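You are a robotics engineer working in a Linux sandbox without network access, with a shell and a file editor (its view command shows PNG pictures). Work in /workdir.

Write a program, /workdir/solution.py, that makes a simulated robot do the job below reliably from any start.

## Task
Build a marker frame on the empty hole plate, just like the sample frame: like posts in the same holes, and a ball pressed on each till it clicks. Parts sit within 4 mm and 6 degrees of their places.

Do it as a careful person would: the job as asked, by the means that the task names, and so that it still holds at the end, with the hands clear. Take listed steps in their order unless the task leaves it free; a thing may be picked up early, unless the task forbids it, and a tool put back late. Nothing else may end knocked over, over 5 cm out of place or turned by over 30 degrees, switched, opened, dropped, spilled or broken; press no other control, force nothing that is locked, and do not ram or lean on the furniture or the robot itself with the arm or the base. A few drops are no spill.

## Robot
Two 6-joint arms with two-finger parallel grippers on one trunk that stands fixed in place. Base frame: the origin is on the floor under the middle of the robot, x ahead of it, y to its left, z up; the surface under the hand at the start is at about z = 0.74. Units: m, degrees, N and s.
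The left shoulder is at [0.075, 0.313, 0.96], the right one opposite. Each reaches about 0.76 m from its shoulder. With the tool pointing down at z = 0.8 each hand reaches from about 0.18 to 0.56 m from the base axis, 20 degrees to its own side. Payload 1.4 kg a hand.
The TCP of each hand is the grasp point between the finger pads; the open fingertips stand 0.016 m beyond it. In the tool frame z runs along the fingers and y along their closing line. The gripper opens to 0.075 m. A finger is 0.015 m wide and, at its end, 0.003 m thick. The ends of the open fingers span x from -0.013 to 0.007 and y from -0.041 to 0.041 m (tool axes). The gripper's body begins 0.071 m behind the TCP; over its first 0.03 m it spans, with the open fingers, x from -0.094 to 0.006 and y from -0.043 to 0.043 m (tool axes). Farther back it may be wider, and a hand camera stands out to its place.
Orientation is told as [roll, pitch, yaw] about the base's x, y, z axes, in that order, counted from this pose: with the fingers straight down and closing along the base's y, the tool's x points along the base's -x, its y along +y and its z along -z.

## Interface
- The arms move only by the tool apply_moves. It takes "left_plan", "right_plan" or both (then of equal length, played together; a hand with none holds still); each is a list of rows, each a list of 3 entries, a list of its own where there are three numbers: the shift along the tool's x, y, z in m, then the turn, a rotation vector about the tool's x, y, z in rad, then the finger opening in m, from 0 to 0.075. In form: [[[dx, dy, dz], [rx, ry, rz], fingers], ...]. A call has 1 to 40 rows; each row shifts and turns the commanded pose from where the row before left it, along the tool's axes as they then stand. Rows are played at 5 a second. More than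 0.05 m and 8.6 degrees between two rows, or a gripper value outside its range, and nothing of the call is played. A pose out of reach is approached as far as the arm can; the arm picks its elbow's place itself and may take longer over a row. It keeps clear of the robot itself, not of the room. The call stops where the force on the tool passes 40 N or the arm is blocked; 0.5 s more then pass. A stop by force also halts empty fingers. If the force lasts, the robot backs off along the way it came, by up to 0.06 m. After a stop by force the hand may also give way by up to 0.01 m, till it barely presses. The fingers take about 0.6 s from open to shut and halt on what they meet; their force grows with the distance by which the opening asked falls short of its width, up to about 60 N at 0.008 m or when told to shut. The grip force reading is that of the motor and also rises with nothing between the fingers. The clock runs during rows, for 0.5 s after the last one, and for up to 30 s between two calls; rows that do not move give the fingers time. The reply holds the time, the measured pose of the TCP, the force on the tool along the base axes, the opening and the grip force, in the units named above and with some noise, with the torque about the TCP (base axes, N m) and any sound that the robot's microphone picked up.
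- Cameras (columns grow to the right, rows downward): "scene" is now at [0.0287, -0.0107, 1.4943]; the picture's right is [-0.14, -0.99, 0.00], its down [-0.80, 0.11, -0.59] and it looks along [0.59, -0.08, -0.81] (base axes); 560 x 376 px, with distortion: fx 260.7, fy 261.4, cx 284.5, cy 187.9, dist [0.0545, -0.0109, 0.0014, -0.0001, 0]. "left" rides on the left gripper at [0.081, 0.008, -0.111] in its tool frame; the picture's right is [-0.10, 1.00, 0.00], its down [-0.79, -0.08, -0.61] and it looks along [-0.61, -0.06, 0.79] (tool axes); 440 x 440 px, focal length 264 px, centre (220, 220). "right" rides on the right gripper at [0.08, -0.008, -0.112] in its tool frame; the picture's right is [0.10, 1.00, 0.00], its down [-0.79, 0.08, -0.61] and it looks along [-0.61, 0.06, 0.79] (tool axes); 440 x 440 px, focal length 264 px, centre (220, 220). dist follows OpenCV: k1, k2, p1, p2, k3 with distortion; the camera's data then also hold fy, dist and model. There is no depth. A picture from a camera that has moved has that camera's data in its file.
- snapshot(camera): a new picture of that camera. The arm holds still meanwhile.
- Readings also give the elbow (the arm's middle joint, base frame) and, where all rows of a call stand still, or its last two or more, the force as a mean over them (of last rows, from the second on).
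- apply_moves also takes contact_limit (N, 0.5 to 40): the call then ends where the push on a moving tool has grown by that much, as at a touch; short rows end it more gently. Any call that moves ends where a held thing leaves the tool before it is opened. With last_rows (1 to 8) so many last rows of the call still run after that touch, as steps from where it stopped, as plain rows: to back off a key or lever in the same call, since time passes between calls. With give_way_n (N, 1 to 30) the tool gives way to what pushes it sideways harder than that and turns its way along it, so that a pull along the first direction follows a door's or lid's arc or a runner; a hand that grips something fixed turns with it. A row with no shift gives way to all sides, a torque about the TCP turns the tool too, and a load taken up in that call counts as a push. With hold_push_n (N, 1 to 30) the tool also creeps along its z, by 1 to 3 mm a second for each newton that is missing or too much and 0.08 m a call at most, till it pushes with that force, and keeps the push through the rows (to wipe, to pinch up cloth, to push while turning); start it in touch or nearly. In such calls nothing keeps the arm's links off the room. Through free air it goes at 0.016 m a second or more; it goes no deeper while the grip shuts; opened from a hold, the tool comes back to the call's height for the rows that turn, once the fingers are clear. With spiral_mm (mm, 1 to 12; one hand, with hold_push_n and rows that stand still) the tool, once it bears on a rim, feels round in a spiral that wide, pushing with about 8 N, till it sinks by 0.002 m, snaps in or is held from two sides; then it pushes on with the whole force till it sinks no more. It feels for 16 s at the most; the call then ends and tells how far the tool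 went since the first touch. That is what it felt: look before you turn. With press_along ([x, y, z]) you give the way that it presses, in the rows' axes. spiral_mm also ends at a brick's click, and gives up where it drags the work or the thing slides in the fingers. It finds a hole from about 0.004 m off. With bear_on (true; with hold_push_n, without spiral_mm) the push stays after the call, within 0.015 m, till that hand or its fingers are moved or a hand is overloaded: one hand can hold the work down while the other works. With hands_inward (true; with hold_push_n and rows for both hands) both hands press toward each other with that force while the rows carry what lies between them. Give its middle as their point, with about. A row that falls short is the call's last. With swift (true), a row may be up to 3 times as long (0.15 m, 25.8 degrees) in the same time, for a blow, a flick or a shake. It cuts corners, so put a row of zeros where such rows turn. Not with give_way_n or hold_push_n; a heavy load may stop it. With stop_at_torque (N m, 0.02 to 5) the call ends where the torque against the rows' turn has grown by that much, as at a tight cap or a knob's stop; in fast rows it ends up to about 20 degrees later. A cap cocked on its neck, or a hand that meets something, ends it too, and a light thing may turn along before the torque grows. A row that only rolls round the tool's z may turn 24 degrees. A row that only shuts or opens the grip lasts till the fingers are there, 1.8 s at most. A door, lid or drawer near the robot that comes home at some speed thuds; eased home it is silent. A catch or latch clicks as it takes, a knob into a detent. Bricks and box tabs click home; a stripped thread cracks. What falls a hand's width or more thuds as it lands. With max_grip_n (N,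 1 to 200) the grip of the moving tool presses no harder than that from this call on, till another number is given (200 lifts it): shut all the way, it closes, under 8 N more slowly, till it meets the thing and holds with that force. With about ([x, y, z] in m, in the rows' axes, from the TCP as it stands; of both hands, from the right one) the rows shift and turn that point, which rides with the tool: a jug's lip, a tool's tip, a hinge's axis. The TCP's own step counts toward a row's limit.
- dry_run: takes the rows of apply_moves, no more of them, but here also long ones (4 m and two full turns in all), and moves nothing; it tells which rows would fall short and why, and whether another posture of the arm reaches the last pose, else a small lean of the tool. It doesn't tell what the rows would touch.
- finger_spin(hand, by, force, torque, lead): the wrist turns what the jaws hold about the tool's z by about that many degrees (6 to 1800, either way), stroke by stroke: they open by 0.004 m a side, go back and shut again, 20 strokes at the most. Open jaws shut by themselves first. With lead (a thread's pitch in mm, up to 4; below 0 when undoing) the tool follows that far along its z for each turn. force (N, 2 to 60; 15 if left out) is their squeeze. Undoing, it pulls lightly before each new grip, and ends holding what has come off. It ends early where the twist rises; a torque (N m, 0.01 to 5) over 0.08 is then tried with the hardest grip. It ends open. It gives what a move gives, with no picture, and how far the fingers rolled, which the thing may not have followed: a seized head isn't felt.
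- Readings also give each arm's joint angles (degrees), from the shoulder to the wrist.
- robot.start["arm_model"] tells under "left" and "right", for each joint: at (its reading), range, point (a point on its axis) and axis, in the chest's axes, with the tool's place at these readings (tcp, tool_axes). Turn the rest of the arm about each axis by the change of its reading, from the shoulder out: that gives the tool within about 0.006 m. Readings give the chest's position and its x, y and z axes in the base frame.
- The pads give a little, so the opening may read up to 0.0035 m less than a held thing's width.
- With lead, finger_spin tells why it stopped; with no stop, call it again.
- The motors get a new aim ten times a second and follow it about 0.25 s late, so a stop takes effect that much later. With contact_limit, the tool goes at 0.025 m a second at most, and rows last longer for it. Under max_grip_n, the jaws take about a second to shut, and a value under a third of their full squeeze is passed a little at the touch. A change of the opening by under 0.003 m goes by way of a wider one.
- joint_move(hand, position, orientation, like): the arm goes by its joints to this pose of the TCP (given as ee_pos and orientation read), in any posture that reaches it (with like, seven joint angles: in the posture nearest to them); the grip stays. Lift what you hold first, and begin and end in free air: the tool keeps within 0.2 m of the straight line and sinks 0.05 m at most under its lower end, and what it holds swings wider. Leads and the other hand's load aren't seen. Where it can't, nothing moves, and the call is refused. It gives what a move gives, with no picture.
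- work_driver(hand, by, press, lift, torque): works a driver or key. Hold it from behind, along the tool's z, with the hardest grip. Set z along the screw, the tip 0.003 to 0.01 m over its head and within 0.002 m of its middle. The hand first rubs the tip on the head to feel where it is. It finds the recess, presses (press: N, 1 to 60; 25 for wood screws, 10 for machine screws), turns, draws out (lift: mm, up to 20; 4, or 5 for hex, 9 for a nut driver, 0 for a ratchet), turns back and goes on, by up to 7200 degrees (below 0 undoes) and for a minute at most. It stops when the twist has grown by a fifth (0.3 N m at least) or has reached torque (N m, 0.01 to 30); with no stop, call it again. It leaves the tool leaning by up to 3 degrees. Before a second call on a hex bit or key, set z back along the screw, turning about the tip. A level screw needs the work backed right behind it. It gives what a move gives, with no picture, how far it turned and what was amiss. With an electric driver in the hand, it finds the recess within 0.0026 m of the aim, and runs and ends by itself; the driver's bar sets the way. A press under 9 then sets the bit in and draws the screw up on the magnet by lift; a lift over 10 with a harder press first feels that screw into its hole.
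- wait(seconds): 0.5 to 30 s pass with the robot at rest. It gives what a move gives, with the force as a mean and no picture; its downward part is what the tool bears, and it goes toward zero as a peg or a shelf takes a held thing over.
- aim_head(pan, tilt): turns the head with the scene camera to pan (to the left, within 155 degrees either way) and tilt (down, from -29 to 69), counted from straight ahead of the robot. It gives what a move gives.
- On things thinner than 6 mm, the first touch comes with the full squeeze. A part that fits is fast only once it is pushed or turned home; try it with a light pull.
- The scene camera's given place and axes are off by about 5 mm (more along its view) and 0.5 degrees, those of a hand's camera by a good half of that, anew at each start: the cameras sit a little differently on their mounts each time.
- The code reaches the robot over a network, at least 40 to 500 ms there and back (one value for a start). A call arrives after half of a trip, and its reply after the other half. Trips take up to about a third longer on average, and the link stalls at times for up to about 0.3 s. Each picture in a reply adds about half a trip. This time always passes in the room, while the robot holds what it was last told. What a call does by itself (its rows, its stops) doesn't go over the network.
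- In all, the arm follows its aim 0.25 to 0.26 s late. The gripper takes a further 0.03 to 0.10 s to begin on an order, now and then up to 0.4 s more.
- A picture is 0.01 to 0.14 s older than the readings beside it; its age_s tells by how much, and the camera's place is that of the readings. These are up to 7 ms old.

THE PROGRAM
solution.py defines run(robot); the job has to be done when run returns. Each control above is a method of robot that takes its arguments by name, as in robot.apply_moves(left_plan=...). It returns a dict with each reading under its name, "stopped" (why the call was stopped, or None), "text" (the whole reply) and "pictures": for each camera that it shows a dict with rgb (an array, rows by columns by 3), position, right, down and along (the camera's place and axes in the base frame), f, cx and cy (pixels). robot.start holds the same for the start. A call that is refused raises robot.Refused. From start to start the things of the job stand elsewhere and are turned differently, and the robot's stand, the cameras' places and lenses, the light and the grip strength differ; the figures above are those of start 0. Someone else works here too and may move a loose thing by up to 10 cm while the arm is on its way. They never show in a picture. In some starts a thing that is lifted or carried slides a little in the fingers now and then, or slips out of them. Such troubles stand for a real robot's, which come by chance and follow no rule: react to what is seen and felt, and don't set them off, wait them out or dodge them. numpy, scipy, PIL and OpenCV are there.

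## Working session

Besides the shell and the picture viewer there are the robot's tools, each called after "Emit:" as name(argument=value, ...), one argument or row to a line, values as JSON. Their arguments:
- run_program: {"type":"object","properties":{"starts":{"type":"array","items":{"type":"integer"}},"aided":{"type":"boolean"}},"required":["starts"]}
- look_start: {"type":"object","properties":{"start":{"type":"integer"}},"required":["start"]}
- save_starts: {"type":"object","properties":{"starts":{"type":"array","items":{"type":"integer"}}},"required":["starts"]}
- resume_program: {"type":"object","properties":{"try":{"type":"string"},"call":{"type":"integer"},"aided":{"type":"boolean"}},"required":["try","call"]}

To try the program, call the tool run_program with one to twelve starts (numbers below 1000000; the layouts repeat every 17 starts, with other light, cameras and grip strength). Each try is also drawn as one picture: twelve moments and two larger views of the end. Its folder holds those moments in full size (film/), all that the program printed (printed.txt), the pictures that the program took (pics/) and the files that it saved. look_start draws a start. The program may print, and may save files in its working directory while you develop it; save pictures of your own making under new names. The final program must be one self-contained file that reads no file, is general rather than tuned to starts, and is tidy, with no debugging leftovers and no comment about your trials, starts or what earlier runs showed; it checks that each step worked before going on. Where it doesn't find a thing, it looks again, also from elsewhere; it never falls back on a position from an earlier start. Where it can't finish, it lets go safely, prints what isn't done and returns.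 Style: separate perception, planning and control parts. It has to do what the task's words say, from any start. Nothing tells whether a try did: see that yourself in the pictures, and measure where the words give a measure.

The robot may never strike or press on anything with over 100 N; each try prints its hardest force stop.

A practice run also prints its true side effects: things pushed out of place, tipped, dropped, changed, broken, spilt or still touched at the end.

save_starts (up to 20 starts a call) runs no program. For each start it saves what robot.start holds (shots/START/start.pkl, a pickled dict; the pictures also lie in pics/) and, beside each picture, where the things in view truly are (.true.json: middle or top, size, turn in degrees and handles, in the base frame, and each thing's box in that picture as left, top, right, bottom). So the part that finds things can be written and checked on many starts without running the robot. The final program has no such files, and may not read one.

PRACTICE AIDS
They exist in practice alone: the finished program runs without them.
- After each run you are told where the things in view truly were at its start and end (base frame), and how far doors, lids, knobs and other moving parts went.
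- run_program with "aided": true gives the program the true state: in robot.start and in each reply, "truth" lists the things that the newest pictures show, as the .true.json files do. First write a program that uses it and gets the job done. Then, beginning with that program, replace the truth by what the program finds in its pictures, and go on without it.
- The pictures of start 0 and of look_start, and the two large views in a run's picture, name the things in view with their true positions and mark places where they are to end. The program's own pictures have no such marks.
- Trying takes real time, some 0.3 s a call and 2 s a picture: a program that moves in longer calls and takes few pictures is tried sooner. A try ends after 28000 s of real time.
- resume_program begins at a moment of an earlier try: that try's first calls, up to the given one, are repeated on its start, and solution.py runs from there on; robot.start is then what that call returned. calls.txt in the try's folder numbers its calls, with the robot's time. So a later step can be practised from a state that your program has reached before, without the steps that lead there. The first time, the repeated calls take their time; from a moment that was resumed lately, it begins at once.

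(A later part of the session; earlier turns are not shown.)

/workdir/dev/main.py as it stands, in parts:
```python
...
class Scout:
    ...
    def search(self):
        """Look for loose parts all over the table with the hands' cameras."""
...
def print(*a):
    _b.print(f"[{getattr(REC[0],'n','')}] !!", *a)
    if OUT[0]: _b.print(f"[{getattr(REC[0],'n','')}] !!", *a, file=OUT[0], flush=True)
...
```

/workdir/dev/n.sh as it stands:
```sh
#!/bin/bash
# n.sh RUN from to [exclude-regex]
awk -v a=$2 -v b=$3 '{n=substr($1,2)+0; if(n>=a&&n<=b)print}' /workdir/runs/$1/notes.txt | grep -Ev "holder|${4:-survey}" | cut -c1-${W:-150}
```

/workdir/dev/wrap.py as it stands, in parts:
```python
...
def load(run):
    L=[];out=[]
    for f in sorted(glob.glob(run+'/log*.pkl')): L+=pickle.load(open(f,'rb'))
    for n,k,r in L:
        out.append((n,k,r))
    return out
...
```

Emit:
run_program(
  starts=[18,20,21,22,24,26,27,32,23,25,29,17],
  aided=true,
)

```text
start 18: the program ran to its end; ended at 1549 s after 750 calls; force stops 1, the hardest at 40 N; side effects: none; picture: runs/019_start18/film.png
truly, at the start (base frame, m): hole plate middle [0.435, -0.064, 0.75], turned 37.0 degrees; short post middle [0.339, 0.226, 0.765], turned -83.0 degrees; short post middle [0.695, 0.077, 0.765], turned 48.0 degrees; medium post middle [0.499, 0.182, 0.779], turned -79.0 degrees; medium post middle [0.54, 0.232, 0.779], turned -79.0 degrees; long post middle [0.555, 0.15, 0.788], turned -79.0 degrees; long post middle [0.548, 0.191, 0.788], turned -79.0 degrees; marker ball middle [0.409, -0.234, 0.756], turned 143.0 degrees; marker ball middle [0.614, 0.007, 0.756], turned 144.0 degrees; marker ball middle [0.642, -0.282, 0.756], turned -94.0 degrees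; marker ball middle [0.427, -0.373, 0.756], turned 178.0 degrees; marker ball middle [0.483, -0.352, 0.768], turned 137.0 degrees; marker ball middle [0.52, -0.195, 0.755], turned 61.0 degrees; ball holder middle [0.509, -0.293, 0.748], turned -96.0 degrees; post holder middle [0.523, 0.186, 0.75], turned -79.0 degrees
truly, at the end (base frame, m): hole plate middle [0.435, -0.064, 0.75], turned 37.0 degrees; short post middle [0.406, -0.144, 0.77], turned -123.0 degrees; short post middle [0.526, -0.053, 0.77], turned 17.0 degrees; medium post middle [0.416, -0.074, 0.779], turned -125.0 degrees; medium post middle [0.466, 0.026, 0.779], turned -41.0 degrees; long post middle [0.346, -0.064, 0.788], turned -90.0 degrees; long post middle [0.426, -0.004, 0.788], turned -90.0 degrees; marker ball middle [0.406, -0.144, 0.802], turned 164.0 degrees; marker ball middle [0.526, -0.053, 0.802], turned 134.0 degrees; marker ball middle [0.466, 0.026, 0.82], turned -35.0 degrees; marker ball middle [0.346, -0.064, 0.838], turned -132.0 degrees; marker ball middle [0.426, -0.004, 0.838], turned 177.0 degrees; marker ball middle [0.196, -0.069, 0.751], turned -95.0 degrees; ball holder middle [0.509, -0.293, 0.748], turned -96.0 degrees; post holder middle [0.523, 0.187, 0.75], turned -79.0 degrees
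[302] !! the long post at C3 does not go on
[532] !! there is no spot for the ball
[554] !! there is no spot for the ball
[581] !! there is no spot for the ball
[603] !! there is no spot for the ball
[627] !! there is no spot for the ball
[675] !! the right arm was stopped: out of reach
[710] !! the ball is not where it was
[720] !! the ball is not where it was
[730] !! the ball is not where it was
[750] !! Not done: ball at B2.

start 20: the program ran to its end; ended at 2299 s after 938 calls; force stops 0; side effects: none; picture: runs/019_start20/film.png
truly, at the start (base frame, m): hole plate middle [0.406, -0.125, 0.75], turned -14.0 degrees; short post middle [0.559, -0.111, 0.765], turned -168.0 degrees; short post middle [0.573, 0.086, 0.765], turned 152.0 degrees; medium post middle [0.406, 0.101, 0.779], turned -98.0 degrees; medium post middle [0.461, 0.136, 0.779], turned -98.0 degrees; long post middle [0.449, 0.052, 0.788], turned -98.0 degrees; long post middle [0.455, 0.094, 0.788], turned -98.0 degrees; marker ball middle [0.636, -0.067, 0.756], turned 159.0 degrees; marker ball middle [0.454, -0.274, 0.756], turned 67.0 degrees; marker ball middle [0.433, -0.402, 0.756], turned 163.0 degrees; marker ball middle [0.603, -0.013, 0.756], turned 148.0 degrees; marker ball middle [0.666, -0.185, 0.751], turned -1.0 degrees; ball holder middle [0.579, -0.33, 0.748], turned -80.0 degrees; post holder middle [0.431, 0.098, 0.75], turned -98.0 degrees
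truly, at the end (base frame, m): hole plate middle [0.406, -0.125, 0.75], turned -14.0 degrees; short post middle [0.472, -0.188, 0.77], turned -169.0 degrees; short post middle [0.258, -0.045, 0.746], turned -151.0 degrees; medium post middle [0.386, -0.116, 0.779], turned -121.0 degrees; medium post middle [0.496, -0.091, 0.779], turned -69.0 degrees; long post middle [0.35, -0.056, 0.788], turned -90.0 degrees; long post middle [0.447, -0.079, 0.788], turned -122.0 degrees; marker ball middle [0.305, 0.154, 0.754], turned 154.0 degrees; marker ball middle [0.496, -0.091, 0.82], turned 132.0 degrees; marker ball middle [0.472, -0.188, 0.802], turned 76.0 degrees; marker ball middle [0.386, -0.116, 0.82], turned -158.0 degrees; marker ball middle [0.603, -0.013, 0.756], turned 148.0 degrees; marker ball middle [0.344, -0.259, 0.751], turned -10.0 degrees; ball holder middle [0.579, -0.33, 0.748], turned -80.0 degrees; post holder middle [0.431, 0.098, 0.75], turned -98.0 degrees
[302] !! the left arm was stopped: stopped in row 12 (left hand): the arm was blocked; the commanded pose is now the measured one
[404] !! the ball at C3 does not go on
[440] !! the ball is not where it was
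[450] !! the ball is not where it was
[460] !! the left arm was stopped: stopped in row 10 (left hand): the arm was blocked; the commanded pose is now the measured one
[503] !! the short post at A1 does not show
[547] !! the right arm was stopped: out of reach
[557] !! the left arm was stopped: out of reach
[567] !! the right arm was stopped: out of reach
[592] !! the right arm finds no way
[601] !! the left arm was stopped: out of reach
[611] !! the right arm was stopped: out of reach
[621] !! the left arm was stopped: out of reach
[631] !! the right arm was stopped: out of reach
[938] !! Not done: short post at A1, ball at A1, ball at A3, ball at C3.

start 21: the program ran to its end; ended at 803 s after 281 calls; force stops 0; side effects: none; picture: runs/019_start21/film.png
truly, at the start (base frame, m): hole plate middle [0.658, 0.059, 0.75], turned 95.0 degrees; short post middle [0.578, 0.273, 0.765], turned 83.0 degrees; short post middle [0.539, 0.285, 0.765], turned 159.0 degrees; medium post middle [0.425, 0.261, 0.779], turned -77.0 degrees; medium post middle [0.464, 0.314, 0.779], turned -77.0 degrees; long post middle [0.483, 0.232, 0.788], turned -77.0 degrees; long post middle [0.474, 0.273, 0.788], turned -77.0 degrees; marker ball middle [0.459, -0.132, 0.768], turned 74.0 degrees; marker ball middle [0.583, -0.235, 0.756], turned -31.0 degrees; marker ball middle [0.465, -0.004, 0.756], turned 177.0 degrees; marker ball middle [0.686, -0.18, 0.756], turned 92.0 degrees; marker ball middle [0.482, -0.224, 0.756], turned -28.0 degrees; marker ball middle [0.512, -0.267, 0.756], turned 97.0 degrees; post holder middle [0.449, 0.267, 0.75], turned -77.0 degrees
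truly, at the end (base frame, m): hole plate middle [0.658, 0.059, 0.75], turned 95.0 degrees; short post middle [0.578, 0.273, 0.765], turned 83.0 degrees; short post middle [0.539, 0.285, 0.765], turned 159.0 degrees; medium post middle [0.425, 0.261, 0.779], turned -77.0 degrees; medium post middle [0.464, 0.314, 0.779], turned -77.0 degrees; long post middle [0.483, 0.232, 0.788], turned -77.0 degrees; long post middle [0.474, 0.273, 0.788], turned -77.0 degrees; marker ball middle [0.459, -0.132, 0.768], turned 74.0 degrees; marker ball middle [0.583, -0.235, 0.756], turned -31.0 degrees; marker ball middle [0.465, -0.004, 0.756], turned 177.0 degrees; marker ball middle [0.686, -0.18, 0.756], turned 92.0 degrees; marker ball middle [0.482, -0.224, 0.756], turned -28.0 degrees; marker ball middle [0.512, -0.267, 0.756], turned 97.0 degrees; post holder middle [0.449, 0.267, 0.75], turned -77.0 degrees; ball holder middle [0.503, -0.122, 0.748], turned -85.0 degrees
[74] !! the medium post is not where it was
[281] !! Not done: short post at A1, ball at A1, short post at D1, ball at D1, medium post at B2, ball at B2, long post at A3, ball at A3, long post at C3, ball at C3, medium post at D3, ball at D3.

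start 22: the program ran to its end; ended at 1405 s after 739 calls; force stops 3, the hardest at 40 N; side effects: none; picture: runs/019_start22/film.png
truly, at the start (base frame, m): hole plate middle [0.531, 0.088, 0.75], turned -85.0 degrees; short post middle [0.656, 0.112, 0.765], turned 112.0 degrees; short post middle [0.489, 0.421, 0.765], turned 137.0 degrees; medium post middle [0.437, 0.329, 0.779], turned -108.0 degrees; medium post middle [0.498, 0.354, 0.779], turned -108.0 degrees; long post middle [0.472, 0.274, 0.788], turned -108.0 degrees; long post middle [0.485, 0.314, 0.788], turned -108.0 degrees; marker ball middle [0.429, -0.232, 0.768], turned -156.0 degrees; marker ball middle [0.614, -0.2, 0.756], turned -98.0 degrees; marker ball middle [0.491, -0.281, 0.756], turned 158.0 degrees; marker ball middle [0.416, 0.091, 0.756], turned 83.0 degrees; marker ball middle [0.405, -0.035, 0.751], turned -79.0 degrees; marker ball middle [0.629, -0.154, 0.756], turned -169.0 degrees; post holder middle [0.461, 0.321, 0.75], turned -108.0 degrees; ball holder middle [0.434, -0.17, 0.748], turned -82.0 degrees
truly, at the end (base frame, m): hole plate middle [0.531, 0.088, 0.75], turned -85.0 degrees; short post middle [0.479, 0.155, 0.77], turned 93.0 degrees; short post middle [0.492, 0.006, 0.77], turned 107.0 degrees; medium post middle [0.533, 0.109, 0.779], turned -128.0 degrees; medium post middle [0.592, 0.014, 0.779], turned -78.0 degrees; long post middle [0.587, 0.064, 0.788], turned -157.0 degrees; long post middle [0.579, 0.164, 0.788], turned -117.0 degrees; marker ball middle [0.592, 0.014, 0.82], turned -116.0 degrees; marker ball middle [0.479, 0.155, 0.802], turned -78.0 degrees; marker ball middle [0.587, 0.064, 0.838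], turned -163.0 degrees; marker ball middle [0.533, 0.109, 0.82], turned 42.0 degrees; marker ball middle [0.579, 0.164, 0.838], turned 54.0 degrees; marker ball middle [0.492, 0.006, 0.802], turned -148.0 degrees; post holder middle [0.461, 0.321, 0.75], turned -108.0 degrees; ball holder middle [0.434, -0.17, 0.748], turned -82.0 degrees
[327] !! the long post at A3 does not go on
[386] !! the left arm was stopped: out of reach
[423] !! the ball is not where it was
[433] !! the ball is not where it was
[478] !! the ball at B2 is out of reach with this grip
[513] !! the left arm was stopped: out of reach
[636] !! the ball is not where it was
[739] !! The frame is complete.

start 24: the program ran to its end; ended at 727 s after 373 calls; force stops 0; side effects: none; picture: runs/019_start24/film.png
truly, at the start (base frame, m): hole plate middle [0.431, 0.03, 0.75], turned -178.0 degrees; short post middle [0.405, 0.277, 0.765], turned 18.0 degrees; short post middle [0.447, 0.299, 0.765], turned -92.0 degrees; medium post middle [0.524, 0.222, 0.779], turned -115.0 degrees; medium post middle [0.587, 0.24, 0.779], turned -115.0 degrees; long post middle [0.552, 0.163, 0.788], turned -115.0 degrees; long post middle [0.569, 0.202, 0.788], turned -115.0 degrees; marker ball middle [0.487, -0.056, 0.752], turned 81.0 degrees; marker ball middle [0.525, -0.106, 0.756], turned 104.0 degrees; marker ball middle [0.586, -0.145, 0.756], turned 75.0 degrees; marker ball middle [0.618, -0.288, 0.756], turned 50.0 degrees; marker ball middle [0.636, -0.232, 0.756], turned -62.0 degrees; marker ball middle [0.346, -0.119, 0.756], turned -1.0 degrees; ball holder middle [0.419, -0.14, 0.748], turned -81.0 degrees
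truly, at the end (base frame, m): hole plate middle [0.431, 0.03, 0.75], turned -178.0 degrees; short post middle [0.5, 0.079, 0.77], turned -2.0 degrees; short post middle [0.35, 0.073, 0.77], turned -123.0 degrees; medium post middle [0.353, -0.027, 0.779], turned -145.0 degrees; medium post middle [0.452, 0.027, 0.779], turned -143.0 degrees; long post middle [0.503, -0.021, 0.788], turned -174.0 degrees; long post middle [0.403, -0.025, 0.788], turned 177.0 degrees; marker ball middle [0.487, -0.056, 0.752], turned 81.0 degrees; marker ball middle [0.404, -0.024, 0.838], turned 105.0 degrees; marker ball middle [0.452, 0.027, 0.82], turned 86.0 degrees; marker ball middle [0.35, 0.074, 0.802], turned 109.0 degrees; marker ball middle [0.504, -0.021, 0.838], turned -42.0 degrees; marker ball middle [0.354, -0.026, 0.82], turned 20.0 degrees; ball holder middle [0.419, -0.14, 0.748], turned -81.0 degrees; post holder middle [0.546, 0.211, 0.75], turned -115.0 degrees
[353] !! the left arm finds no way
[373] !! Not done: ball at A1.

start 26: the program ran to its end; ended at 1494 s after 966 calls; force stops 4, the hardest at 40 N; side effects: none; picture: runs/019_start26/film.png
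truly, at the start (base frame, m): hole plate middle [0.459, 0.076, 0.75], turned 0.0 degrees; short post middle [0.657, 0.291, 0.765], turned -54.0 degrees; short post middle [0.689, 0.188, 0.765], turned 109.0 degrees; medium post middle [0.515, 0.251, 0.779], turned -85.0 degrees; medium post middle [0.561, 0.297, 0.779], turned -85.0 degrees; long post middle [0.568, 0.213, 0.788], turned -85.0 degrees; long post middle [0.564, 0.255, 0.788], turned -85.0 degrees; marker ball middle [0.438, -0.306, 0.756], turned 91.0 degrees; marker ball middle [0.44, -0.18, 0.756], turned -43.0 degrees; marker ball middle [0.558, -0.314, 0.756], turned 87.0 degrees; marker ball middle [0.644, 0.007, 0.756], turned 94.0 degrees; marker ball middle [0.413, -0.038, 0.756], turned -121.0 degrees; ball holder middle [0.513, -0.161, 0.748], turned -114.0 degrees; post holder middle [0.54, 0.253, 0.75], turned -85.0 degrees
truly, at the end (base frame, m): hole plate middle [0.459, 0.076, 0.75], turned 0.0 degrees; short post middle [0.388, 0.03, 0.77], turned -104.0 degrees; short post middle [0.538, 0.03, 0.77], turned 70.0 degrees; medium post middle [0.438, 0.08, 0.779], turned -114.0 degrees; medium post middle [0.538, 0.129, 0.779], turned -70.0 degrees; long post middle [0.388, 0.129, 0.788], turned -105.0 degrees; long post middle [0.489, 0.13, 0.788], turned -56.0 degrees; marker ball middle [0.538, 0.03, 0.802], turned 121.0 degrees; marker ball middle [0.388, 0.03, 0.802], turned 28.0 degrees; marker ball middle [0.388, 0.129, 0.838], turned 138.0 degrees; marker ball middle [0.438, 0.08, 0.82], turned 135.0 degrees; marker ball middle [0.488, 0.13, 0.838], turned 105.0 degrees; marker ball middle [0.539, 0.129, 0.82], turned -91.0 degrees; post holder middle [0.539, 0.253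, 0.75], turned -85.0 degrees; ball holder middle [0.513, -0.161, 0.748], turned -114.0 degrees
[268] !! the medium post at D3 does not go on
[395] !! the long post at A3 does not go on
[433] !! the medium post has slipped
[826] !! the ball at B2 is out of reach with this grip
[966] !! The frame is complete.

start 27: the program ran to its end; ended at 1150 s after 622 calls; force stops 0; side effects: none; picture: runs/019_start27/film.png
truly, at the start (base frame, m): hole plate middle [0.485, 0.077, 0.75], turned 93.0 degrees; short post middle [0.591, 0.25, 0.765], turned -140.0 degrees; medium post middle [0.428, 0.311, 0.779], turned -121.0 degrees; medium post middle [0.493, 0.321, 0.779], turned -121.0 degrees; long post middle [0.449, 0.249, 0.788], turned -121.0 degrees; long post middle [0.471, 0.285, 0.788], turned -121.0 degrees; marker ball middle [0.499, -0.127, 0.768], turned 91.0 degrees; marker ball middle [0.623, -0.119, 0.756], turned -11.0 degrees; marker ball middle [0.5, -0.223, 0.756], turned 48.0 degrees; marker ball middle [0.606, 0.0, 0.756], turned 112.0 degrees; marker ball middle [0.42, -0.167, 0.756], turned 131.0 degrees; marker ball middle [0.651, -0.205, 0.751], turned -143.0 degrees; post holder middle [0.45, 0.298, 0.75], turned -121.0 degrees
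truly, at the end (base frame, m): hole plate middle [0.485, 0.077, 0.75], turned 93.0 degrees; short post middle [0.534, 0.009, 0.77], turned -100.0 degrees; short post middle [0.527, 0.158, 0.77], turned 180.0 degrees; medium post middle [0.482, 0.056, 0.779], turned -152.0 degrees; medium post middle [0.427, 0.154, 0.779], turned -171.0 degrees; long post middle [0.434, 0.004, 0.788], turned -148.0 degrees; long post middle [0.429, 0.104, 0.788], turned -161.0 degrees; marker ball middle [0.429, 0.104, 0.838], turned 121.0 degrees; marker ball middle [0.674, 0.025, 0.751], turned 3.0 degrees; marker ball middle [0.434, 0.004, 0.838], turned 10.0 degrees; marker ball middle [0.534, 0.008, 0.802], turned 132.0 degrees; marker ball middle [0.482, 0.056, 0.82], turned 150.0 degrees; marker ball middle [0.283, 0.043, 0.751], turned -36.0 degrees; post holder middle [0.449, 0.298, 0.75], turned -122.0 degrees; ball holder middle [0.514, -0.137, 0.748], turned -82.0 degrees
[105] !! the short post has slipped
[155] !! the short post has slipped
[272] !! the right arm was stopped: out of reach
[350] !! the right arm was stopped: stopped in row 14 (right hand): the held thing left the tool; the commanded pose is now the measured one
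[558] !! the fingers missed the ball
[602] !! the right arm finds no way
[622] !! Not done: ball at D1, ball at D3.

start 32: the program ran to its end; ended at 1618 s after 739 calls; force stops 0; side effects: none; picture: runs/019_start32/film.png
truly, at the start (base frame, m): hole plate middle [0.494, 0.068, 0.75], turned 31.0 degrees; short post middle [0.521, 0.367, 0.765], turned -33.0 degrees; short post middle [0.349, 0.298, 0.765], turned -138.0 degrees; medium post middle [0.464, 0.277, 0.779], turned -90.0 degrees; medium post middle [0.514, 0.319, 0.779], turned -90.0 degrees; long post middle [0.514, 0.235, 0.788], turned -90.0 degrees; long post middle [0.514, 0.277, 0.788], turned -90.0 degrees; marker ball middle [0.642, -0.109, 0.756], turned 10.0 degrees; marker ball middle [0.592, -0.248, 0.756], turned 68.0 degrees; marker ball middle [0.644, -0.166, 0.756], turned -92.0 degrees; marker ball middle [0.402, -0.145, 0.756], turned 133.0 degrees; marker ball middle [0.614, -0.086, 0.754], turned -94.0 degrees; marker ball middle [0.461, -0.096, 0.756], turned 130.0 degrees; post holder middle [0.489, 0.277, 0.75], turned -90.0 degrees
truly, at the end (base frame, m): hole plate middle [0.494, 0.068, 0.75], turned 31.0 degrees; short post middle [0.585, 0.069, 0.77], turned -130.0 degrees; short post middle [0.456, -0.008, 0.77], turned 173.0 degrees; medium post middle [0.534, 0.155, 0.779], turned -110.0 degrees; medium post middle [0.474, 0.06, 0.779], turned -120.0 degrees; long post middle [0.405, 0.078, 0.788], turned -71.0 degrees; long post middle [0.491, 0.129, 0.788], turned -62.0 degrees; marker ball middle [0.492, 0.129, 0.838], turned 81.0 degrees; marker ball middle [0.456, -0.008, 0.802], turned 99.0 degrees; marker ball middle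 [0.474, 0.06, 0.82], turned -63.0 degrees; marker ball middle [0.534, 0.155, 0.82], turned -177.0 degrees; marker ball middle [0.614, -0.086, 0.754], turned -94.0 degrees; marker ball middle [0.586, 0.068, 0.802], turned 111.0 degrees; post holder middle [0.489, 0.277, 0.75], turned -90.0 degrees; ball holder middle [0.525, -0.14, 0.748], turned -90.0 degrees
[74] !! the short post has slipped
[181] !! the short post has slipped
[464] !! the ball is not where it was
[537] !! the ball is not where it was
[547] !! the ball is not where it was
[557] !! the ball is not where it was
[567] !! the ball is not where it was
[577] !! the ball is not where it was
[587] !! the ball is not where it was
[597] !! the ball is not where it was
[632] !! the ball is not where it was
[642] !! the ball is not where it was
[657] !! the ball is not where it was
[682] !! the ball is not where it was
[697] !! the ball is not where it was
[707] !! the ball is not where it was
[722] !! the ball is not where it was
[732] !! the ball is not where it was
[739] !! Not done: ball at A3.

start 23: the program ran to its end; ended at 1690 s after 786 calls; force stops 0; side effects: none; picture: runs/019_start23/film.png
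truly, at the start (base frame, m): hole plate middle [0.555, 0.048, 0.75], turned -95.0 degrees; short post middle [0.62, 0.238, 0.765], turned 6.0 degrees; short post middle [0.408, 0.008, 0.765], turned 49.0 degrees; medium post middle [0.472, 0.288, 0.779], turned -74.0 degrees; medium post middle [0.508, 0.342, 0.779], turned -74.0 degrees; long post middle [0.532, 0.261, 0.788], turned -74.0 degrees; long post middle [0.52, 0.301, 0.788], turned -74.0 degrees; marker ball middle [0.43, 0.166, 0.756], turned 20.0 degrees; marker ball middle [0.487, -0.288, 0.756], turned 118.0 degrees; marker ball middle [0.555, -0.268, 0.756], turned 105.0 degrees; marker ball middle [0.401, 0.066, 0.756], turned -26.0 degrees; marker ball middle [0.538, -0.133, 0.768], turned 93.0 degrees; marker ball middle [0.622, -0.127, 0.756], turned -178.0 degrees; post holder middle [0.496, 0.294, 0.75], turned -74.0 degrees; ball holder middle [0.525, -0.19, 0.748], turned -90.0 degrees
truly, at the end (base frame, m): hole plate middle [0.555, 0.048, 0.75], turned -95.0 degrees; short post middle [0.502, -0.027, 0.77], turned -21.0 degrees; short post middle [0.515, 0.122, 0.77], turned 69.0 degrees; medium post middle [0.561, 0.068, 0.779], turned -95.0 degrees; medium post middle [0.602, -0.036, 0.779], turned -94.0 degrees; long post middle [0.556, 0.134, 0.767], turned -108.0 degrees; long post middle [0.606, 0.014, 0.788], turned -75.0 degrees; marker ball middle [0.561, 0.068, 0.82], turned 21.0 degrees; marker ball middle [0.606, 0.014, 0.838], turned 159.0 degrees; marker ball middle [0.502, -0.027, 0.802], turned 64.0 degrees; marker ball middle [0.515, 0.122, 0.802], turned -15.0 degrees; marker ball middle [0.602, -0.036, 0.82], turned 103.0 degrees; marker ball middle [0.326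, 0.083, 0.751], turned -161.0 degrees; post holder middle [0.496, 0.295, 0.75], turned -74.0 degrees; ball holder middle [0.525, -0.19, 0.748], turned -90.0 degrees
[274] !! the ball has moved
[436] !! the ball at B2 has gone past its place
[512] !! the long post at A3 does not show
[576] !! the ball is not where it was
[587] !! the right arm was stopped: out of reach
[598] !! the ball is not where it was
[608] !! the ball is not where it was
[700] !! the ball is not where it was
[710] !! the ball is not where it was
[786] !! Not done: long post at A3, ball at A3.

start 25: the program ran to its end; ended at 821 s after 371 calls; force stops 0; side effects: none; picture: runs/019_start25/film.png
truly, at the start (base frame, m): hole plate middle [0.546, -0.042, 0.75], turned -91.0 degrees; short post middle [0.44, 0.317, 0.765], turned -148.0 degrees; short post middle [0.402, 0.329, 0.765], turned 112.0 degrees; medium post middle [0.474, 0.198, 0.779], turned -122.0 degrees; medium post middle [0.539, 0.207, 0.779], turned -122.0 degrees; long post middle [0.494, 0.135, 0.788], turned -122.0 degrees; long post middle [0.517, 0.171, 0.788], turned -122.0 degrees; marker ball middle [0.419, -0.054, 0.756], turned -118.0 degrees; marker ball middle [0.435, -0.255, 0.756], turned -164.0 degrees; marker ball middle [0.626, -0.274, 0.756], turned 155.0 degrees; marker ball middle [0.564, -0.375, 0.756], turned -124.0 degrees; marker ball middle [0.447, -0.19, 0.756], turned -54.0 degrees; marker ball middle [0.521, -0.249, 0.768], turned -68.0 degrees; ball holder middle [0.535, -0.263, 0.748], turned -92.0 degrees; post holder middle [0.495, 0.184, 0.75], turned -122.0 degrees
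truly, at the end (base frame, m): hole plate middle [0.546, -0.042, 0.75], turned -91.0 degrees; short post middle [0.501, 0.03, 0.77], turned 170.0 degrees; short post middle [0.498, -0.12, 0.77], turned 63.0 degrees; medium post middle [0.598, -0.122, 0.779], turned -151.0 degrees; medium post middle [0.55, -0.021, 0.779], turned -142.0 degrees; long post middle [0.599, -0.072, 0.788], turned -151.0 degrees; long post middle [0.601, 0.028, 0.788], turned -170.0 degrees; marker ball middle [0.501, 0.03, 0.802], turned -107.0 degrees; marker ball middle [0.598, -0.122, 0.82], turned -143.0 degrees; marker ball middle [0.55, -0.021, 0.82], turned -176.0 degrees; marker ball middle [0.599, -0.072, 0.838], turned -74.0 degrees; marker ball middle [0.601, 0.028, 0.838], turned -35.0 degrees; marker ball middle [0.498, -0.12, 0.802], turned -57.0 degrees; ball holder middle [0.535, -0.263, 0.748], turned -92.0 degrees; post holder middle [0.495, 0.184, 0.75], turned -122.0 degrees
[371] !! The frame is complete.

start 29: the program ran to its end; ended at 789 s after 422 calls; force stops 0; side effects: none; picture: runs/019_start29/film.png
truly, at the start (base frame, m): hole plate middle [0.54, 0.004, 0.75], turned -89.0 degrees; short post middle [0.678, 0.21, 0.765], turned 113.0 degrees; short post middle [0.646, -0.076, 0.765], turned -165.0 degrees; medium post middle [0.39, 0.235, 0.779], turned -120.0 degrees; medium post middle [0.455, 0.247, 0.779], turned -120.0 degrees; long post middle [0.413, 0.174, 0.788], turned -120.0 degrees; long post middle [0.434, 0.21, 0.788], turned -120.0 degrees; marker ball middle [0.453, -0.37, 0.756], turned -66.0 degrees; marker ball middle [0.406, -0.133, 0.756], turned -73.0 degrees; marker ball middle [0.647, -0.268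, 0.756], turned -126.0 degrees; marker ball middle [0.485, -0.168, 0.756], turned -70.0 degrees; marker ball middle [0.507, -0.355, 0.756], turned -165.0 degrees; marker ball middle [0.424, -0.227, 0.756], turned -118.0 degrees; post holder middle [0.412, 0.223, 0.75], turned -120.0 degrees; ball holder middle [0.509, -0.241, 0.748], turned -87.0 degrees
truly, at the end (base frame, m): hole plate middle [0.54, 0.004, 0.75], turned -89.0 degrees; short post middle [0.495, -0.075, 0.77], turned 84.0 degrees; short post middle [0.494, 0.075, 0.77], turned 175.0 degrees; medium post middle [0.544, 0.025, 0.779], turned -139.0 degrees; medium post middle [0.595, -0.074, 0.779], turned -99.0 degrees; long post middle [0.595, -0.024, 0.788], turned -159.0 degrees; long post middle [0.593, 0.076, 0.788], turned -128.0 degrees; marker ball middle [0.595, -0.074, 0.82], turned -26.0 degrees; marker ball middle [0.594, 0.076, 0.838], turned -43.0 degrees; marker ball middle [0.544, 0.025, 0.82], turned -96.0 degrees; marker ball middle [0.495, -0.075, 0.802], turned 44.0 degrees; marker ball middle [0.494, 0.075, 0.802], turned -125.0 degrees; marker ball middle [0.595, -0.024, 0.838], turned -99.0 degrees; post holder middle [0.412, 0.223, 0.75], turned -120.0 degrees; ball holder middle [0.52, -0.243, 0.748], turned -94.0 degrees
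[350] !! the ball is not where it was
[422] !! The frame is complete.

start 17: the program ran to its end; ended at 819 s after 429 calls; force stops 0; side effects: none; picture: runs/019_start17/film.png
truly, at the start (base frame, m): hole plate middle [0.501, 0.048, 0.75], turned -36.0 degrees; short post middle [0.348, 0.238, 0.765], turned -143.0 degrees; short post middle [0.47, 0.349, 0.765], turned -22.0 degrees; medium post middle [0.473, 0.251, 0.779], turned -87.0 degrees; medium post middle [0.521, 0.295, 0.779], turned -87.0 degrees; long post middle [0.525, 0.211, 0.788], turned -87.0 degrees; long post middle [0.523, 0.253, 0.788], turned -87.0 degrees; marker ball middle [0.408, -0.104, 0.756], turned 20.0 degrees; marker ball middle [0.518, -0.107, 0.756], turned -175.0 degrees; marker ball middle [0.636, -0.2, 0.756], turned 129.0 degrees; marker ball middle [0.409, -0.27, 0.756], turned -151.0 degrees; marker ball middle [0.532, -0.297, 0.756], turned -126.0 degrees; marker ball middle [0.431, -0.174, 0.756], turned -30.0 degrees; ball holder middle [0.525, -0.19, 0.748], turned -90.0 degrees; post holder middle [0.498, 0.252, 0.75], turned -87.0 degrees
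truly, at the end (base frame, m): hole plate middle [0.501, 0.048, 0.75], turned -36.0 degrees; short post middle [0.416, 0.053, 0.77], turned -163.0 degrees; short post middle [0.538, -0.036, 0.77], turned -63.0 degrees; medium post middle [0.486, 0.064, 0.779], turned -117.0 degrees; medium post middle [0.597, 0.045, 0.779], turned -67.0 degrees; long post middle [0.556, 0.075, 0.788], turned -98.0 degrees; long post middle [0.475, 0.133, 0.788], turned -146.0 degrees; marker ball middle [0.556, 0.075, 0.838], turned 51.0 degrees; marker ball middle [0.417, 0.053, 0.802], turned 146.0 degrees; marker ball middle [0.475, 0.133, 0.838], turned 168.0 degrees; marker ball middle [0.538, -0.036, 0.802], turned -132.0 degrees; marker ball middle [0.486, 0.064, 0.82], turned -86.0 degrees; marker ball middle [0.597, 0.045, 0.82], turned 9.0 degrees; post holder middle [0.498, 0.252, 0.75], turned -87.0 degrees; ball holder middle [0.525, -0.19, 0.748], turned -90.0 degrees
[429] !! The frame is complete.
```

```bash
cd /workdir; ls runs/019_start18; du -sh runs | tail -1; W=150 bash dev/n.sh 019_start21 0 281 "steer|shift \[" | cut -c1-150 | head -60
```

```text
calls.txt
film
film.png
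log00.pkl
log01.pkl
log02.pkl
log03.pkl
log04.pkl
log05.pkl
log06.pkl
main_used.py
notes.txt
pics
printed.txt
solution.py
1.6G	runs
[10] survey 2 s@[539. 286. 755.] s@[577.3 271.9 755. ] m@[422.5 261.5 760. ] m@[462.5 314.  760. ] l@[475. 274. 760.] l@[484. 232. 760.] b@[ 690.5 -18
[24]l plate 12 [ 4.84 -6.56 13.94] [-2.07 -2.84 -0.87] 
[26]l plate 12 [ 1.92 -3.13  2.19] [-0.59 -0.4   0.14] 
[28]l plate 11 [-2.42 -0.68 -0.73] [ 0.01  0.13 -0.16] 
[30]l plate 11 [-0.62 -0.06 -0.29] [-0.   -0.01 -0.07] 
[32]l plate 11 [-0.91  0.93 -0.33] [ 0.19 -0.02  0.04] 
[34]l plate 12 [-0.7  -0.69 -0.8 ] [-0.04  0.15  0.07] 
[38]r plate 9 [ -1.6   32.27 -20.79] [-0.6   4.64 -1.68] 
[40]r plate 9 [-0.86  2.1  -0.14] [-0.13  0.47  0.27] 
[42]r plate 9 [0.67 1.21 0.83] [0.08 0.03 0.12] 
[44]r plate 9 [-1.44 -0.96 -0.72] [-0.05  0.07 -0.14] 
[46]r plate 9 [0.7  1.23 1.16] [ 0.12 -0.21 -0.1 ] 
[48]r plate 9 [-1.13  1.46 -0.18] [ 0.12 -0.05  0.11] 
[51] survey 2 s@[539. 286. 755.] s@[577.3 271.9 755. ] m@[422.5 261.5 760. ] m@[463. 314. 760.] l@[475. 274. 760.] l@[484. 232. 760.] b@[ 690.5 -188. 
[52] survey 1 s@[555.5 332.  755. ] s@[593.3 317.9 755. ] s@[820.5  75.  760. ] m@[438.5 307.5 760. ] m@[478.5 360.  760. ] m@[921.5  72.  760. ] m@[8
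[52] MOVE 1 m@[438.5 307.5 760. ] medium post at B2 45.00 3.39 True [-0.04  0.01  0.  ] 
[54] study 1.10 1.00 m@[456.6 317.3 760. ] 
[54] study 0.88 0.51 m@[508.2 316.6 766.5]ax[-1.    0.03 -0.  ] 
[57] survey 1 m@[456.6 317.3 760. ] s@[555. 332. 755.] s@[591.8 317.9 755. ] s@[820.5  75.  760. ] m@[438.5 307.5 760. ] m@[478.  359.5 760. ] m@[921.
[57] MOVE 1 m@[438.5 307.5 760. ] medium post at B2 45.00 3.98 True [-0.04  0.01  0.  ] 
[59] study 1.10 1.00 m@[456.8 317.  760. ] 
[59] study 0.91 0.54 m@[503.5 339.8 766.5]ax[-0.9  -0.43 -0.  ] 
[62] survey 1 m@[456.8 317.  760. ] s@[555. 332. 755.] s@[591.8 317.9 755. ] s@[820.5  75.  760. ] m@[438.5 307.5 760. ] m@[477.5 360.  760. ] m@[920.
[62] MOVE 1 m@[438.5 307.5 760. ] medium post at B2 45.00 4.03 True [-0.04  0.01  0.  ] 
[64] study 1.10 1.00 m@[456.1 317.7 760. ] 
[64] study 0.92 0.60 m@[502.2 340.9 766.5]ax[-0.9  -0.44 -0.  ] 
[67] survey 1 m@[456.1 317.7 760. ] s@[555. 332. 755.] s@[593.3 317.9 755. ] s@[820.5  75.  760. ] m@[438.5 307.5 760. ] m@[477.5 360.  760. ] m@[921.
[67] MOVE 1 m@[438.5 307.5 760. ] medium post at B2 45.00 3.94 True [-0.04  0.01  0.  ] 
[69] study 1.10 1.00 m@[456.9 316.3 760. ] 
[69] study 0.89 0.54 m@[503.5 340.8 766.5]ax[-0.88 -0.48 -0.  ] 
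[72] survey 1 m@[456.9 316.3 760. ] s@[555.5 332.  755. ] s@[591.8 317.9 755. ] s@[820.5  75.  760. ] m@[438.5 307.5 760. ] m@[478.5 360.  760. ] m@[9
[72] MOVE 1 m@[478.5 360.  760. ] medium post at B2 45.00 3.99 True [-0.04  0.01  0.  ] 
[74] !! the medium post is not where it was
[82] survey 1 m@[456.9 316.3 760. ] s@[555.5 332.  755. ] s@[593.3 317.9 755. ] s@[820.5  75.  760. ] m@[438.5 307.5 760. ] m@[920.5  72.  760. ] m@[8
[82] MOVE 1 m@[438.5 307.5 760. ] medium post at B2 45.00 4.02 True [-0.04  0.01  0.  ] 
[84] study 1.10 1.00 m@[455.9 315.9 760. ] 
[84] study 0.95 0.54 m@[504.2 330.5 766.5]ax[-0.96 -0.27 -0.  ] 
[87] survey 1 m@[455.9 315.9 760. ] s@[555. 332. 755.] s@[593.3 317.9 755. ] s@[820.5  75.  760. ] m@[438.5 307.5 760. ] m@[921.5  72.  760. ] m@[875.
[87] MOVE 1 m@[438.5 307.5 760. ] medium post at B2 45.00 4.22 True [-0.04  0.01  0.  ] 
[89] study 1.10 1.00 m@[456.2 316.6 760. ] 
[89] study 0.93 0.51 m@[503.7 333.1 766.5]ax[-0.94 -0.34 -0.  ] 
[92] survey 1 m@[456.2 316.6 760. ] s@[555.5 332.  755. ] s@[591.8 317.9 755. ] s@[820.5  75.  760. ] m@[438.5 307.5 760. ] m@[921.5  72.  760. ] m@[8
[92] MOVE 1 m@[438.5 307.5 760. ] medium post at B2 45.00 4.15 True [-0.04  0.01  0.  ] 
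[94] study 1.10 1.00 m@[456.  317.1 760. ] 
[94] study 0.91 0.57 m@[502.6 340.7 766.5]ax[-0.9  -0.44 -0.  ] 
[97] survey 1 m@[456.  317.1 760. ] s@[555.5 332.  755. ] s@[593.3 317.9 755. ] s@[820.5  66.  760. ] m@[438.5 307.5 760. ] m@[921.5  72.  760. ] m@[8
[97] MOVE 1 m@[438.5 307.5 760. ] medium post at B2 45.00 4.03 True [-0.04  0.01  0.  ] 
[99] study 1.10 1.00 m@[456.9 316.1 760. ] 
[99] study 0.88 0.46 m@[493.  332.5 766.5]ax[-0.91 -0.41 -0.  ] 
[102] survey 1 m@[456.9 316.1 760. ] s@[555. 332. 755.] s@[593.3 317.9 755. ] s@[820.5  75.  760. ] m@[438.5 307.5 760. ] m@[921.5  72.  760. ] m@[876
[102] MOVE 1 m@[438.5 307.5 760. ] medium post at B2 45.00 3.97 True [-0.04  0.01  0.  ] 
[104] study 1.10 1.00 m@[456.4 316.1 760. ] 
[104] study 0.94 0.49 m@[505.3 330.7 766.5]ax[-0.96 -0.27 -0.  ] 
[107] survey 1 m@[456.4 316.1 760. ] s@[555.5 332.  755. ] s@[593.3 317.9 755. ] s@[820.5  75.  760. ] m@[438.5 307.5 760. ] m@[921.5  72.  760. ] m@[
[107] MOVE 1 m@[438.5 307.5 760. ] medium post at B2 45.00 4.11 True [-0.04  0.01  0.  ] 
[109] study 1.10 1.00 m@[455.8 316.9 760. ] 
[109] study 0.96 0.54 m@[503.  333.5 766.5]ax[-0.94 -0.35 -0.  ] 
[112] survey 1 m@[455.8 316.9 760. ] s@[555. 332. 755.] s@[593.3 317.9 755. ] s@[820.5  75.  760. ] m@[438.5 307.5 760. ] m@[921.5  72.  760. ] m@[875
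[112] MOVE 1 m@[438.5 307.5 760. ] medium post at B2 45.00 4.10 True [-0.04  0.01  0.  ] 
[114] study 1.10 1.00 m@[456.3 317.  760. ] 
```

```bash
cd /workdir; grep -hE "STOPPED" runs/019_*/notes.txt | cut -c1-250 | head -24; for r in runs/019_*; do echo -n "$r OFF $(grep -c OFF $r/notes.txt) CREEP $(grep -c CREEP $r/notes.txt) WIDE $(grep -c WIDE $r/notes.txt) MOVED $(grep -c 'PLATE MOVED' $r/notes.txt); "; done
```

```text
[252]l STOPPED stopped in row 4 (left hand): the force on the tool passed its limit at 40 N (the readings are from after the stop); the commanded pose is now the measured one t: 483.0 left_ee_pos: [0.4231, -0.0078, 0.8284] left_orientation: [-1.5, -1
[671]r STOPPED None t: 1346.3 left_ee_pos: [0.2779, 0.4243, 0.9621] left_orientation: [-0.3, -2.7, 20.6] left_force: [1.2, -0.6, 0.4] left_ft_torque: [-0.04, 0.01, 0.01] left_opening: 0.0444 left_grip_force: 0.0 left_joi 
[302]l STOPPED stopped in row 12 (left hand): the arm was blocked; the commanded pose is now the measured one t: 679.9 left_ee_pos: [0.4185, 0.4874, 0.8633] left_orientation: [-0.2, -9.8, 3.2] left_force: [1.1, 0.4, -0.1] left_ft_torque: [0.02, -0.02
[460]l STOPPED stopped in row 10 (left hand): the arm was blocked; the commanded pose is now the measured one t: 1024.2 left_ee_pos: [0.3651, 0.4831, 0.8655] left_orientation: [-0.6, -18.2, 2.9] left_force: [-1.0, -0.1, -0.4] left_ft_torque: [-0.02, 
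[493]r STOPPED None t: 1093.9 left_ee_pos: [0.2728, 0.4226, 0.9625] left_orientation: [0.3, -1.9, 21.1] left_force: [0.2, 0.0, -0.1] left_ft_torque: [-0.01, 0.03, 0.05] left_opening: 0.0503 left_grip_force: 0.1 left_join 
[495]r STOPPED None t: 1096.5 left_ee_pos: [0.2728, 0.4226, 0.9625] left_orientation: [0.3, -1.9, 21.1] left_force: [0.1, 0.7, 0.4] left_ft_torque: [-0.04, 0.04, 0.0] left_opening: 0.0503 left_grip_force: 0.1 left_joint  
[497]r STOPPED None t: 1099.2 left_ee_pos: [0.2728, 0.4226, 0.9626] left_orientation: [0.3, -1.9, 21.1] left_force: [0.3, -0.1, 0.0] left_ft_torque: [0.03, -0.01, -0.01] left_opening: 0.0503 left_grip_force: 0.0 left_joi 
[499]r STOPPED None t: 1101.8 left_ee_pos: [0.2728, 0.4226, 0.9626] left_orientation: [0.3, -1.9, 21.1] left_force: [0.3, -1.4, -0.3] left_ft_torque: [0.02, -0.02, 0.03] left_opening: 0.0503 left_grip_force: 0.0 left_joi 
[547]r STOPPED None t: 1257.7 left_ee_pos: [0.2726, 0.4238, 0.9638] left_orientation: [0.5, -2.3, 21.2] left_force: [-0.1, -0.6, 1.2] left_ft_torque: [0.05, 0.02, 0.01] left_opening: 0.0503 left_grip_force: 0.0 left_join 
[557]l STOPPED None t: 1287.5 left_ee_pos: [0.2575, -0.0282, 0.8452] left_orientation: [-3.4, -51.0, -54.6] left_force: [-0.2, 1.1, 1.6] left_ft_torque: [0.02, 0.02, -0.03] left_opening: 0.0392 left_grip_force: 0.0 left_ 
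[567]r STOPPED None t: 1317.1 left_ee_pos: [0.2713, 0.4235, 0.9627] left_orientation: [0.6, -1.8, 21.3] left_force: [0.1, 0.2, -0.7] left_ft_torque: [-0.01, -0.02, -0.01] left_opening: 0.0392 left_grip_force: 0.1 left_jo 
[601]l STOPPED None t: 1405.1 left_ee_pos: [0.2568, -0.0281, 0.8427] left_orientation: [-3.2, -50.7, -54.8] left_force: [-0.6, 0.0, 0.8] left_ft_torque: [0.05, 0.0, -0.03] left_opening: 0.0391 left_grip_force: 0.1 left_j 
[611]r STOPPED None t: 1434.6 left_ee_pos: [0.2713, 0.4239, 0.9619] left_orientation: [0.6, -1.9, 21.0] left_force: [-0.2, -0.4, 0.5] left_ft_torque: [-0.02, 0.01, -0.02] left_opening: 0.0391 left_grip_force: 0.1 left_jo 
[621]l STOPPED None t: 1464.5 left_ee_pos: [0.2559, -0.0281, 0.8435] left_orientation: [-3.4, -51.1, -54.7] left_force: [0.5, 0.6, 1.7] left_ft_torque: [0.06, -0.02, 0.01] left_opening: 0.0391 left_grip_force: 0.1 left_j 
[631]r STOPPED None t: 1493.2 left_ee_pos: [0.2714, 0.4232, 0.9608] left_orientation: [0.5, -1.7, 21.2] left_force: [-0.1, -0.4, 0.0] left_ft_torque: [0.03, 0.02, 0.0] left_opening: 0.0391 left_grip_force: 0.1 left_joint 
[170]l STOPPED stopped in row 4 (left hand): the force on the tool passed its limit at 40 N (the readings are from after the stop); the commanded pose is now the measured one t: 320.8 left_ee_pos: [0.5852, 0.0662, 0.8264] left_orientation: [-0.5, -27
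[187]l STOPPED stopped in row 4 (left hand): the force on the tool passed its limit at 40 N (the readings are from after the stop); the commanded pose is now the measured one t: 341.5 left_ee_pos: [0.5852, 0.0665, 0.8263] left_orientation: [-0.5, -27
[218]l STOPPED stopped in row 4 (left hand): the force on the tool passed its limit at 40 N (the readings are from after the stop); the commanded pose is now the measured one t: 379.3 left_ee_pos: [0.5858, 0.066, 0.8263] left_orientation: [-0.5, -27.
[386]l STOPPED None t: 661.2 left_ee_pos: [0.3073, 0.2038, 0.829] left_orientation: [-0.5, -36.9, -20.7] left_force: [0.8, 0.3, 1.8] left_ft_torque: [0.01, 0.06, -0.04] left_opening: 0.0385 left_grip_force: 0.0 left_join 
[464]r STOPPED stopped in row 5 (right hand): the arm was blocked; the commanded pose is now the measured one t: 814.0 left_ee_pos: [0.2687, 0.4196, 0.9631] left_orientation: [-0.3, 1.6, 19.4] left_force: [-0.4, -0.9, 0.2] left_mean force: [-0.4, -0.
[513]l STOPPED None t: 950.7 left_ee_pos: [0.251, 0.1258, 0.804] left_orientation: [-1.3, -23.1, -40.1] left_force: [0.4, -0.7, 0.6] left_ft_torque: [0.04, 0.05, 0.01] left_opening: 0.0505 left_grip_force: 0.1 left_joint 
[595]r STOPPED stopped in row 5 (right hand): the arm was blocked; the commanded pose is now the measured one t: 1103.3 left_ee_pos: [0.2675, 0.4217, 0.9625] left_orientation: [0.3, 1.6, 19.8] left_force: [-0.3, -0.8, -0.6] left_mean force: [0.06, -0
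[318]r STOPPED stopped in row 5 (right hand): the arm was blocked; the commanded pose is now the measured one t: 609.0 left_ee_pos: [0.2779, 0.4236, 0.9599] left_orientation: [-0.3, -2.1, 17.3] left_force: [0.4, -0.1, -0.2] left_mean force: [-0.21, 0
[587]r STOPPED None t: 1220.2 left_ee_pos: [0.2799, 0.424, 0.9608] left_orientation: [-0.3, -2.2, 17.0] left_force: [-0.4, -0.9, -0.6] left_ft_torque: [0.01, -0.04, -0.01] left_opening: 0.0388 left_grip_force: 0.0 left_j 
runs/019_start17 OFF 0 CREEP 0 WIDE 0 MOVED 0; runs/019_start18 OFF 0 CREEP 5 WIDE 0 MOVED 0; runs/019_start20 OFF 2 CREEP 1 WIDE 0 MOVED 0; runs/019_start21 OFF 0 CREEP 0 WIDE 0 MOVED 0; runs/019_start22 OFF 1 CREEP 0 WIDE 1 MOVED 0; runs/019_start23 OFF 1 CREEP 4 WIDE 1 MOVED 0; runs/019_start24 OFF 0 CREEP 0 WIDE 0 MOVED 0; runs/019_start25 OFF 0 CREEP 0 WIDE 0 MOVED 0; runs/019_start26 OFF 3 CREEP 30 WIDE 2 MOVED 0; runs/019_start27 OFF 1 CREEP 5 WIDE 2 MOVED 0; runs/019_start29 OFF 1 CREEP 2 WIDE 1 MOVED 0; runs/019_start32 OFF 0 CREEP 3 WIDE 5 MOVED 0; 
```

```bash
cd /workdir; (python dev/harvest.py $(ls runs | grep 019_ | grep -v start21) > /tmp/harvest.out 2>&1 &) ; cat > dev/txt.py <<'E'
import sys;sys.path.insert(0,'/workdir/dev')
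import wrap,glob,re
L=wrap.load(glob.glob('/workdir/runs/'+sys.argv[1])[0])
for i in map(int,sys.argv[2:]):
    n,k,r=L[i];t=r if isinstance(r,str) else r['text']
    h=[x[:-5] for x in k if x.endswith('_plan')]
    print(i,n,len(k.get(h[0]+'_plan')) if h else k,' | '.join(l for l in t.split('\n') if not re.match(r'(t|left_|right_|chest|head|truth)[^:]*:',l) or (h and l.startswith(h[0]) and re.search('ee_pos|orient|angles|_force|opening',l)))[:700])
E
python dev/txt.py 019_start20 302 493 557; python dev/txt.py 019_start22 170 386 464 513;  python dev/txt.py 019_start18 671
```

```text
302 apply_moves 16 left_ee_pos: [0.4185, 0.4874, 0.8633] | left_orientation: [-0.2, -9.8, 3.2] | left_force: [1.1, 0.4, -0.1] | left_opening: 0.0503 | left_grip_force: 0.0 | left_joint angles: [-26.8, 33.4, 0.0, 87.1, 50.6, 85.9, -23.3] | left joints allow a turn about the tool's z of: [90.0, -140.0] | the left forearm leant on something, up to 11 N | stops so far: 1 | stopped in row 12 (left hand): the arm was blocked; the commanded pose is now the measured one
493 apply_moves 4 right_ee_pos: [0.3261, -0.1553, 0.8092] | right_orientation: [3.4, -38.4, 26.1] | right_force: [0.1, -0.2, 6.4] | right_opening: 0.0226 | right_grip_force: 58.4 | right_joint angles: [26.8, 2.9, 0.0, 153.0, -14.3, 87.1, 0.6] | right hand out of reach, approached as far as the arm can: row 2 (row 2: the arm would meet the robot's body; short by 0.018 m and 3.0 degrees) | right joints allow a turn about the tool's z of: [0.0, -120.0] | stops so far: 2
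557 apply_moves 29 left_ee_pos: [0.2575, -0.0282, 0.8452] | left_orientation: [-3.4, -51.0, -54.6] | left_force: [-0.2, 1.1, 1.6] | left_opening: 0.0392 | left_grip_force: 0.0 | left_joint angles: [58.6, 8.4, 0.0, 144.5, -24.0, 89.8, 2.5] | left hand out of reach, approached as far as the arm can: row 24 (row 24: the arm would meet the robot's body; short by 0.004 m and 1.0 degrees) | left joints allow a turn about the tool's z of: [60.0, 0.0] | stops so far: 2
170 apply_moves 5 left_ee_pos: [0.5852, 0.0662, 0.8264] | left_orientation: [-0.5, -27.8, -20.2] | left_force: [-1.1, 1.1, 1.5] | left_opening: 0.0112 | left_grip_force: 56.4 | left_joint angles: [24.1, 61.2, 0.0, 48.8, 42.2, 91.3, 3.5] | left joints allow a turn about the tool's z of: [120.0, -110.0] | stops so far: 1, the hardest at 40 N | stopped in row 4 (left hand): the force on the tool passed its limit at 40 N (the readings are from after the stop); the commanded pose is now the measured one
386 apply_moves 10 left_ee_pos: [0.3073, 0.2038, 0.829] | left_orientation: [-0.5, -36.9, -20.7] | left_force: [0.8, 0.3, 1.8] | left_opening: 0.0385 | left_grip_force: 0.0 | left_joint angles: [21.0, -10.5, 0.0, 157.3, -3.7, 89.6, 0.2] | left hand out of reach, approached as far as the arm can: row 6 (row 6: the arm would meet the robot's body; short by 0.011 m and 0.0 degrees) | left joints allow a turn about the tool's z of: [130.0, -120.0] | stops so far: 3, the hardest at 40 N
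464 apply_moves 5 right_ee_pos: [0.5883, 0.0637, 0.8445] | right_orientation: [5.2, -43.4, 21.9] | right_force: [0.0, 0.0, 2.4] | right_opening: 0.0224 | right_grip_force: 56.7 | right_joint angles: [34.9, 63.6, 0.0, 46.8, 26.1, 93.8, 9.4] | right joints allow a turn about the tool's z of: [110.0, -130.0] | heard: snap | stops so far: 4, the hardest at 40 N | stopped in row 5 (right hand): the arm was blocked; the commanded pose is now the measured one
513 apply_moves 10 left_ee_pos: [0.251, 0.1258, 0.804] | left_orientation: [-1.3, -23.1, -40.1] | left_force: [0.4, -0.7, 0.6] | left_opening: 0.0505 | left_grip_force: 0.1 | left_joint angles: [41.7, 2.1, 0.0, 147.7, 7.0, 89.3, 1.4] | left hand out of reach, approached as far as the arm can: row 4 (row 4: the arm would meet the robot's body; short by 0.009 m and 0.0 degrees) | left joints allow a turn about the tool's z of: [60.0, -120.0] | stops so far: 4, the hardest at 40 N
671 apply_moves 38 right_ee_pos: [0.2532, -0.0005, 0.8433] | right_orientation: [-5.0, -47.7, 61.6] | right_force: [1.1, 0.1, 1.4] | right_opening: 0.0223 | right_grip_force: 57.5 | right_joint angles: [58.8, 3.8, 0.0, 147.6, -19.3, 92.9, -1.9] | right hand out of reach, approached as far as the arm can: row 33 (row 33: the arm would meet the robot's body; short by 0.012 m and 0.0 degrees) | right joints allow a turn about the tool's z of: [0.0, -70.0] | stops so far: 1, the hardest at 40 N
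```

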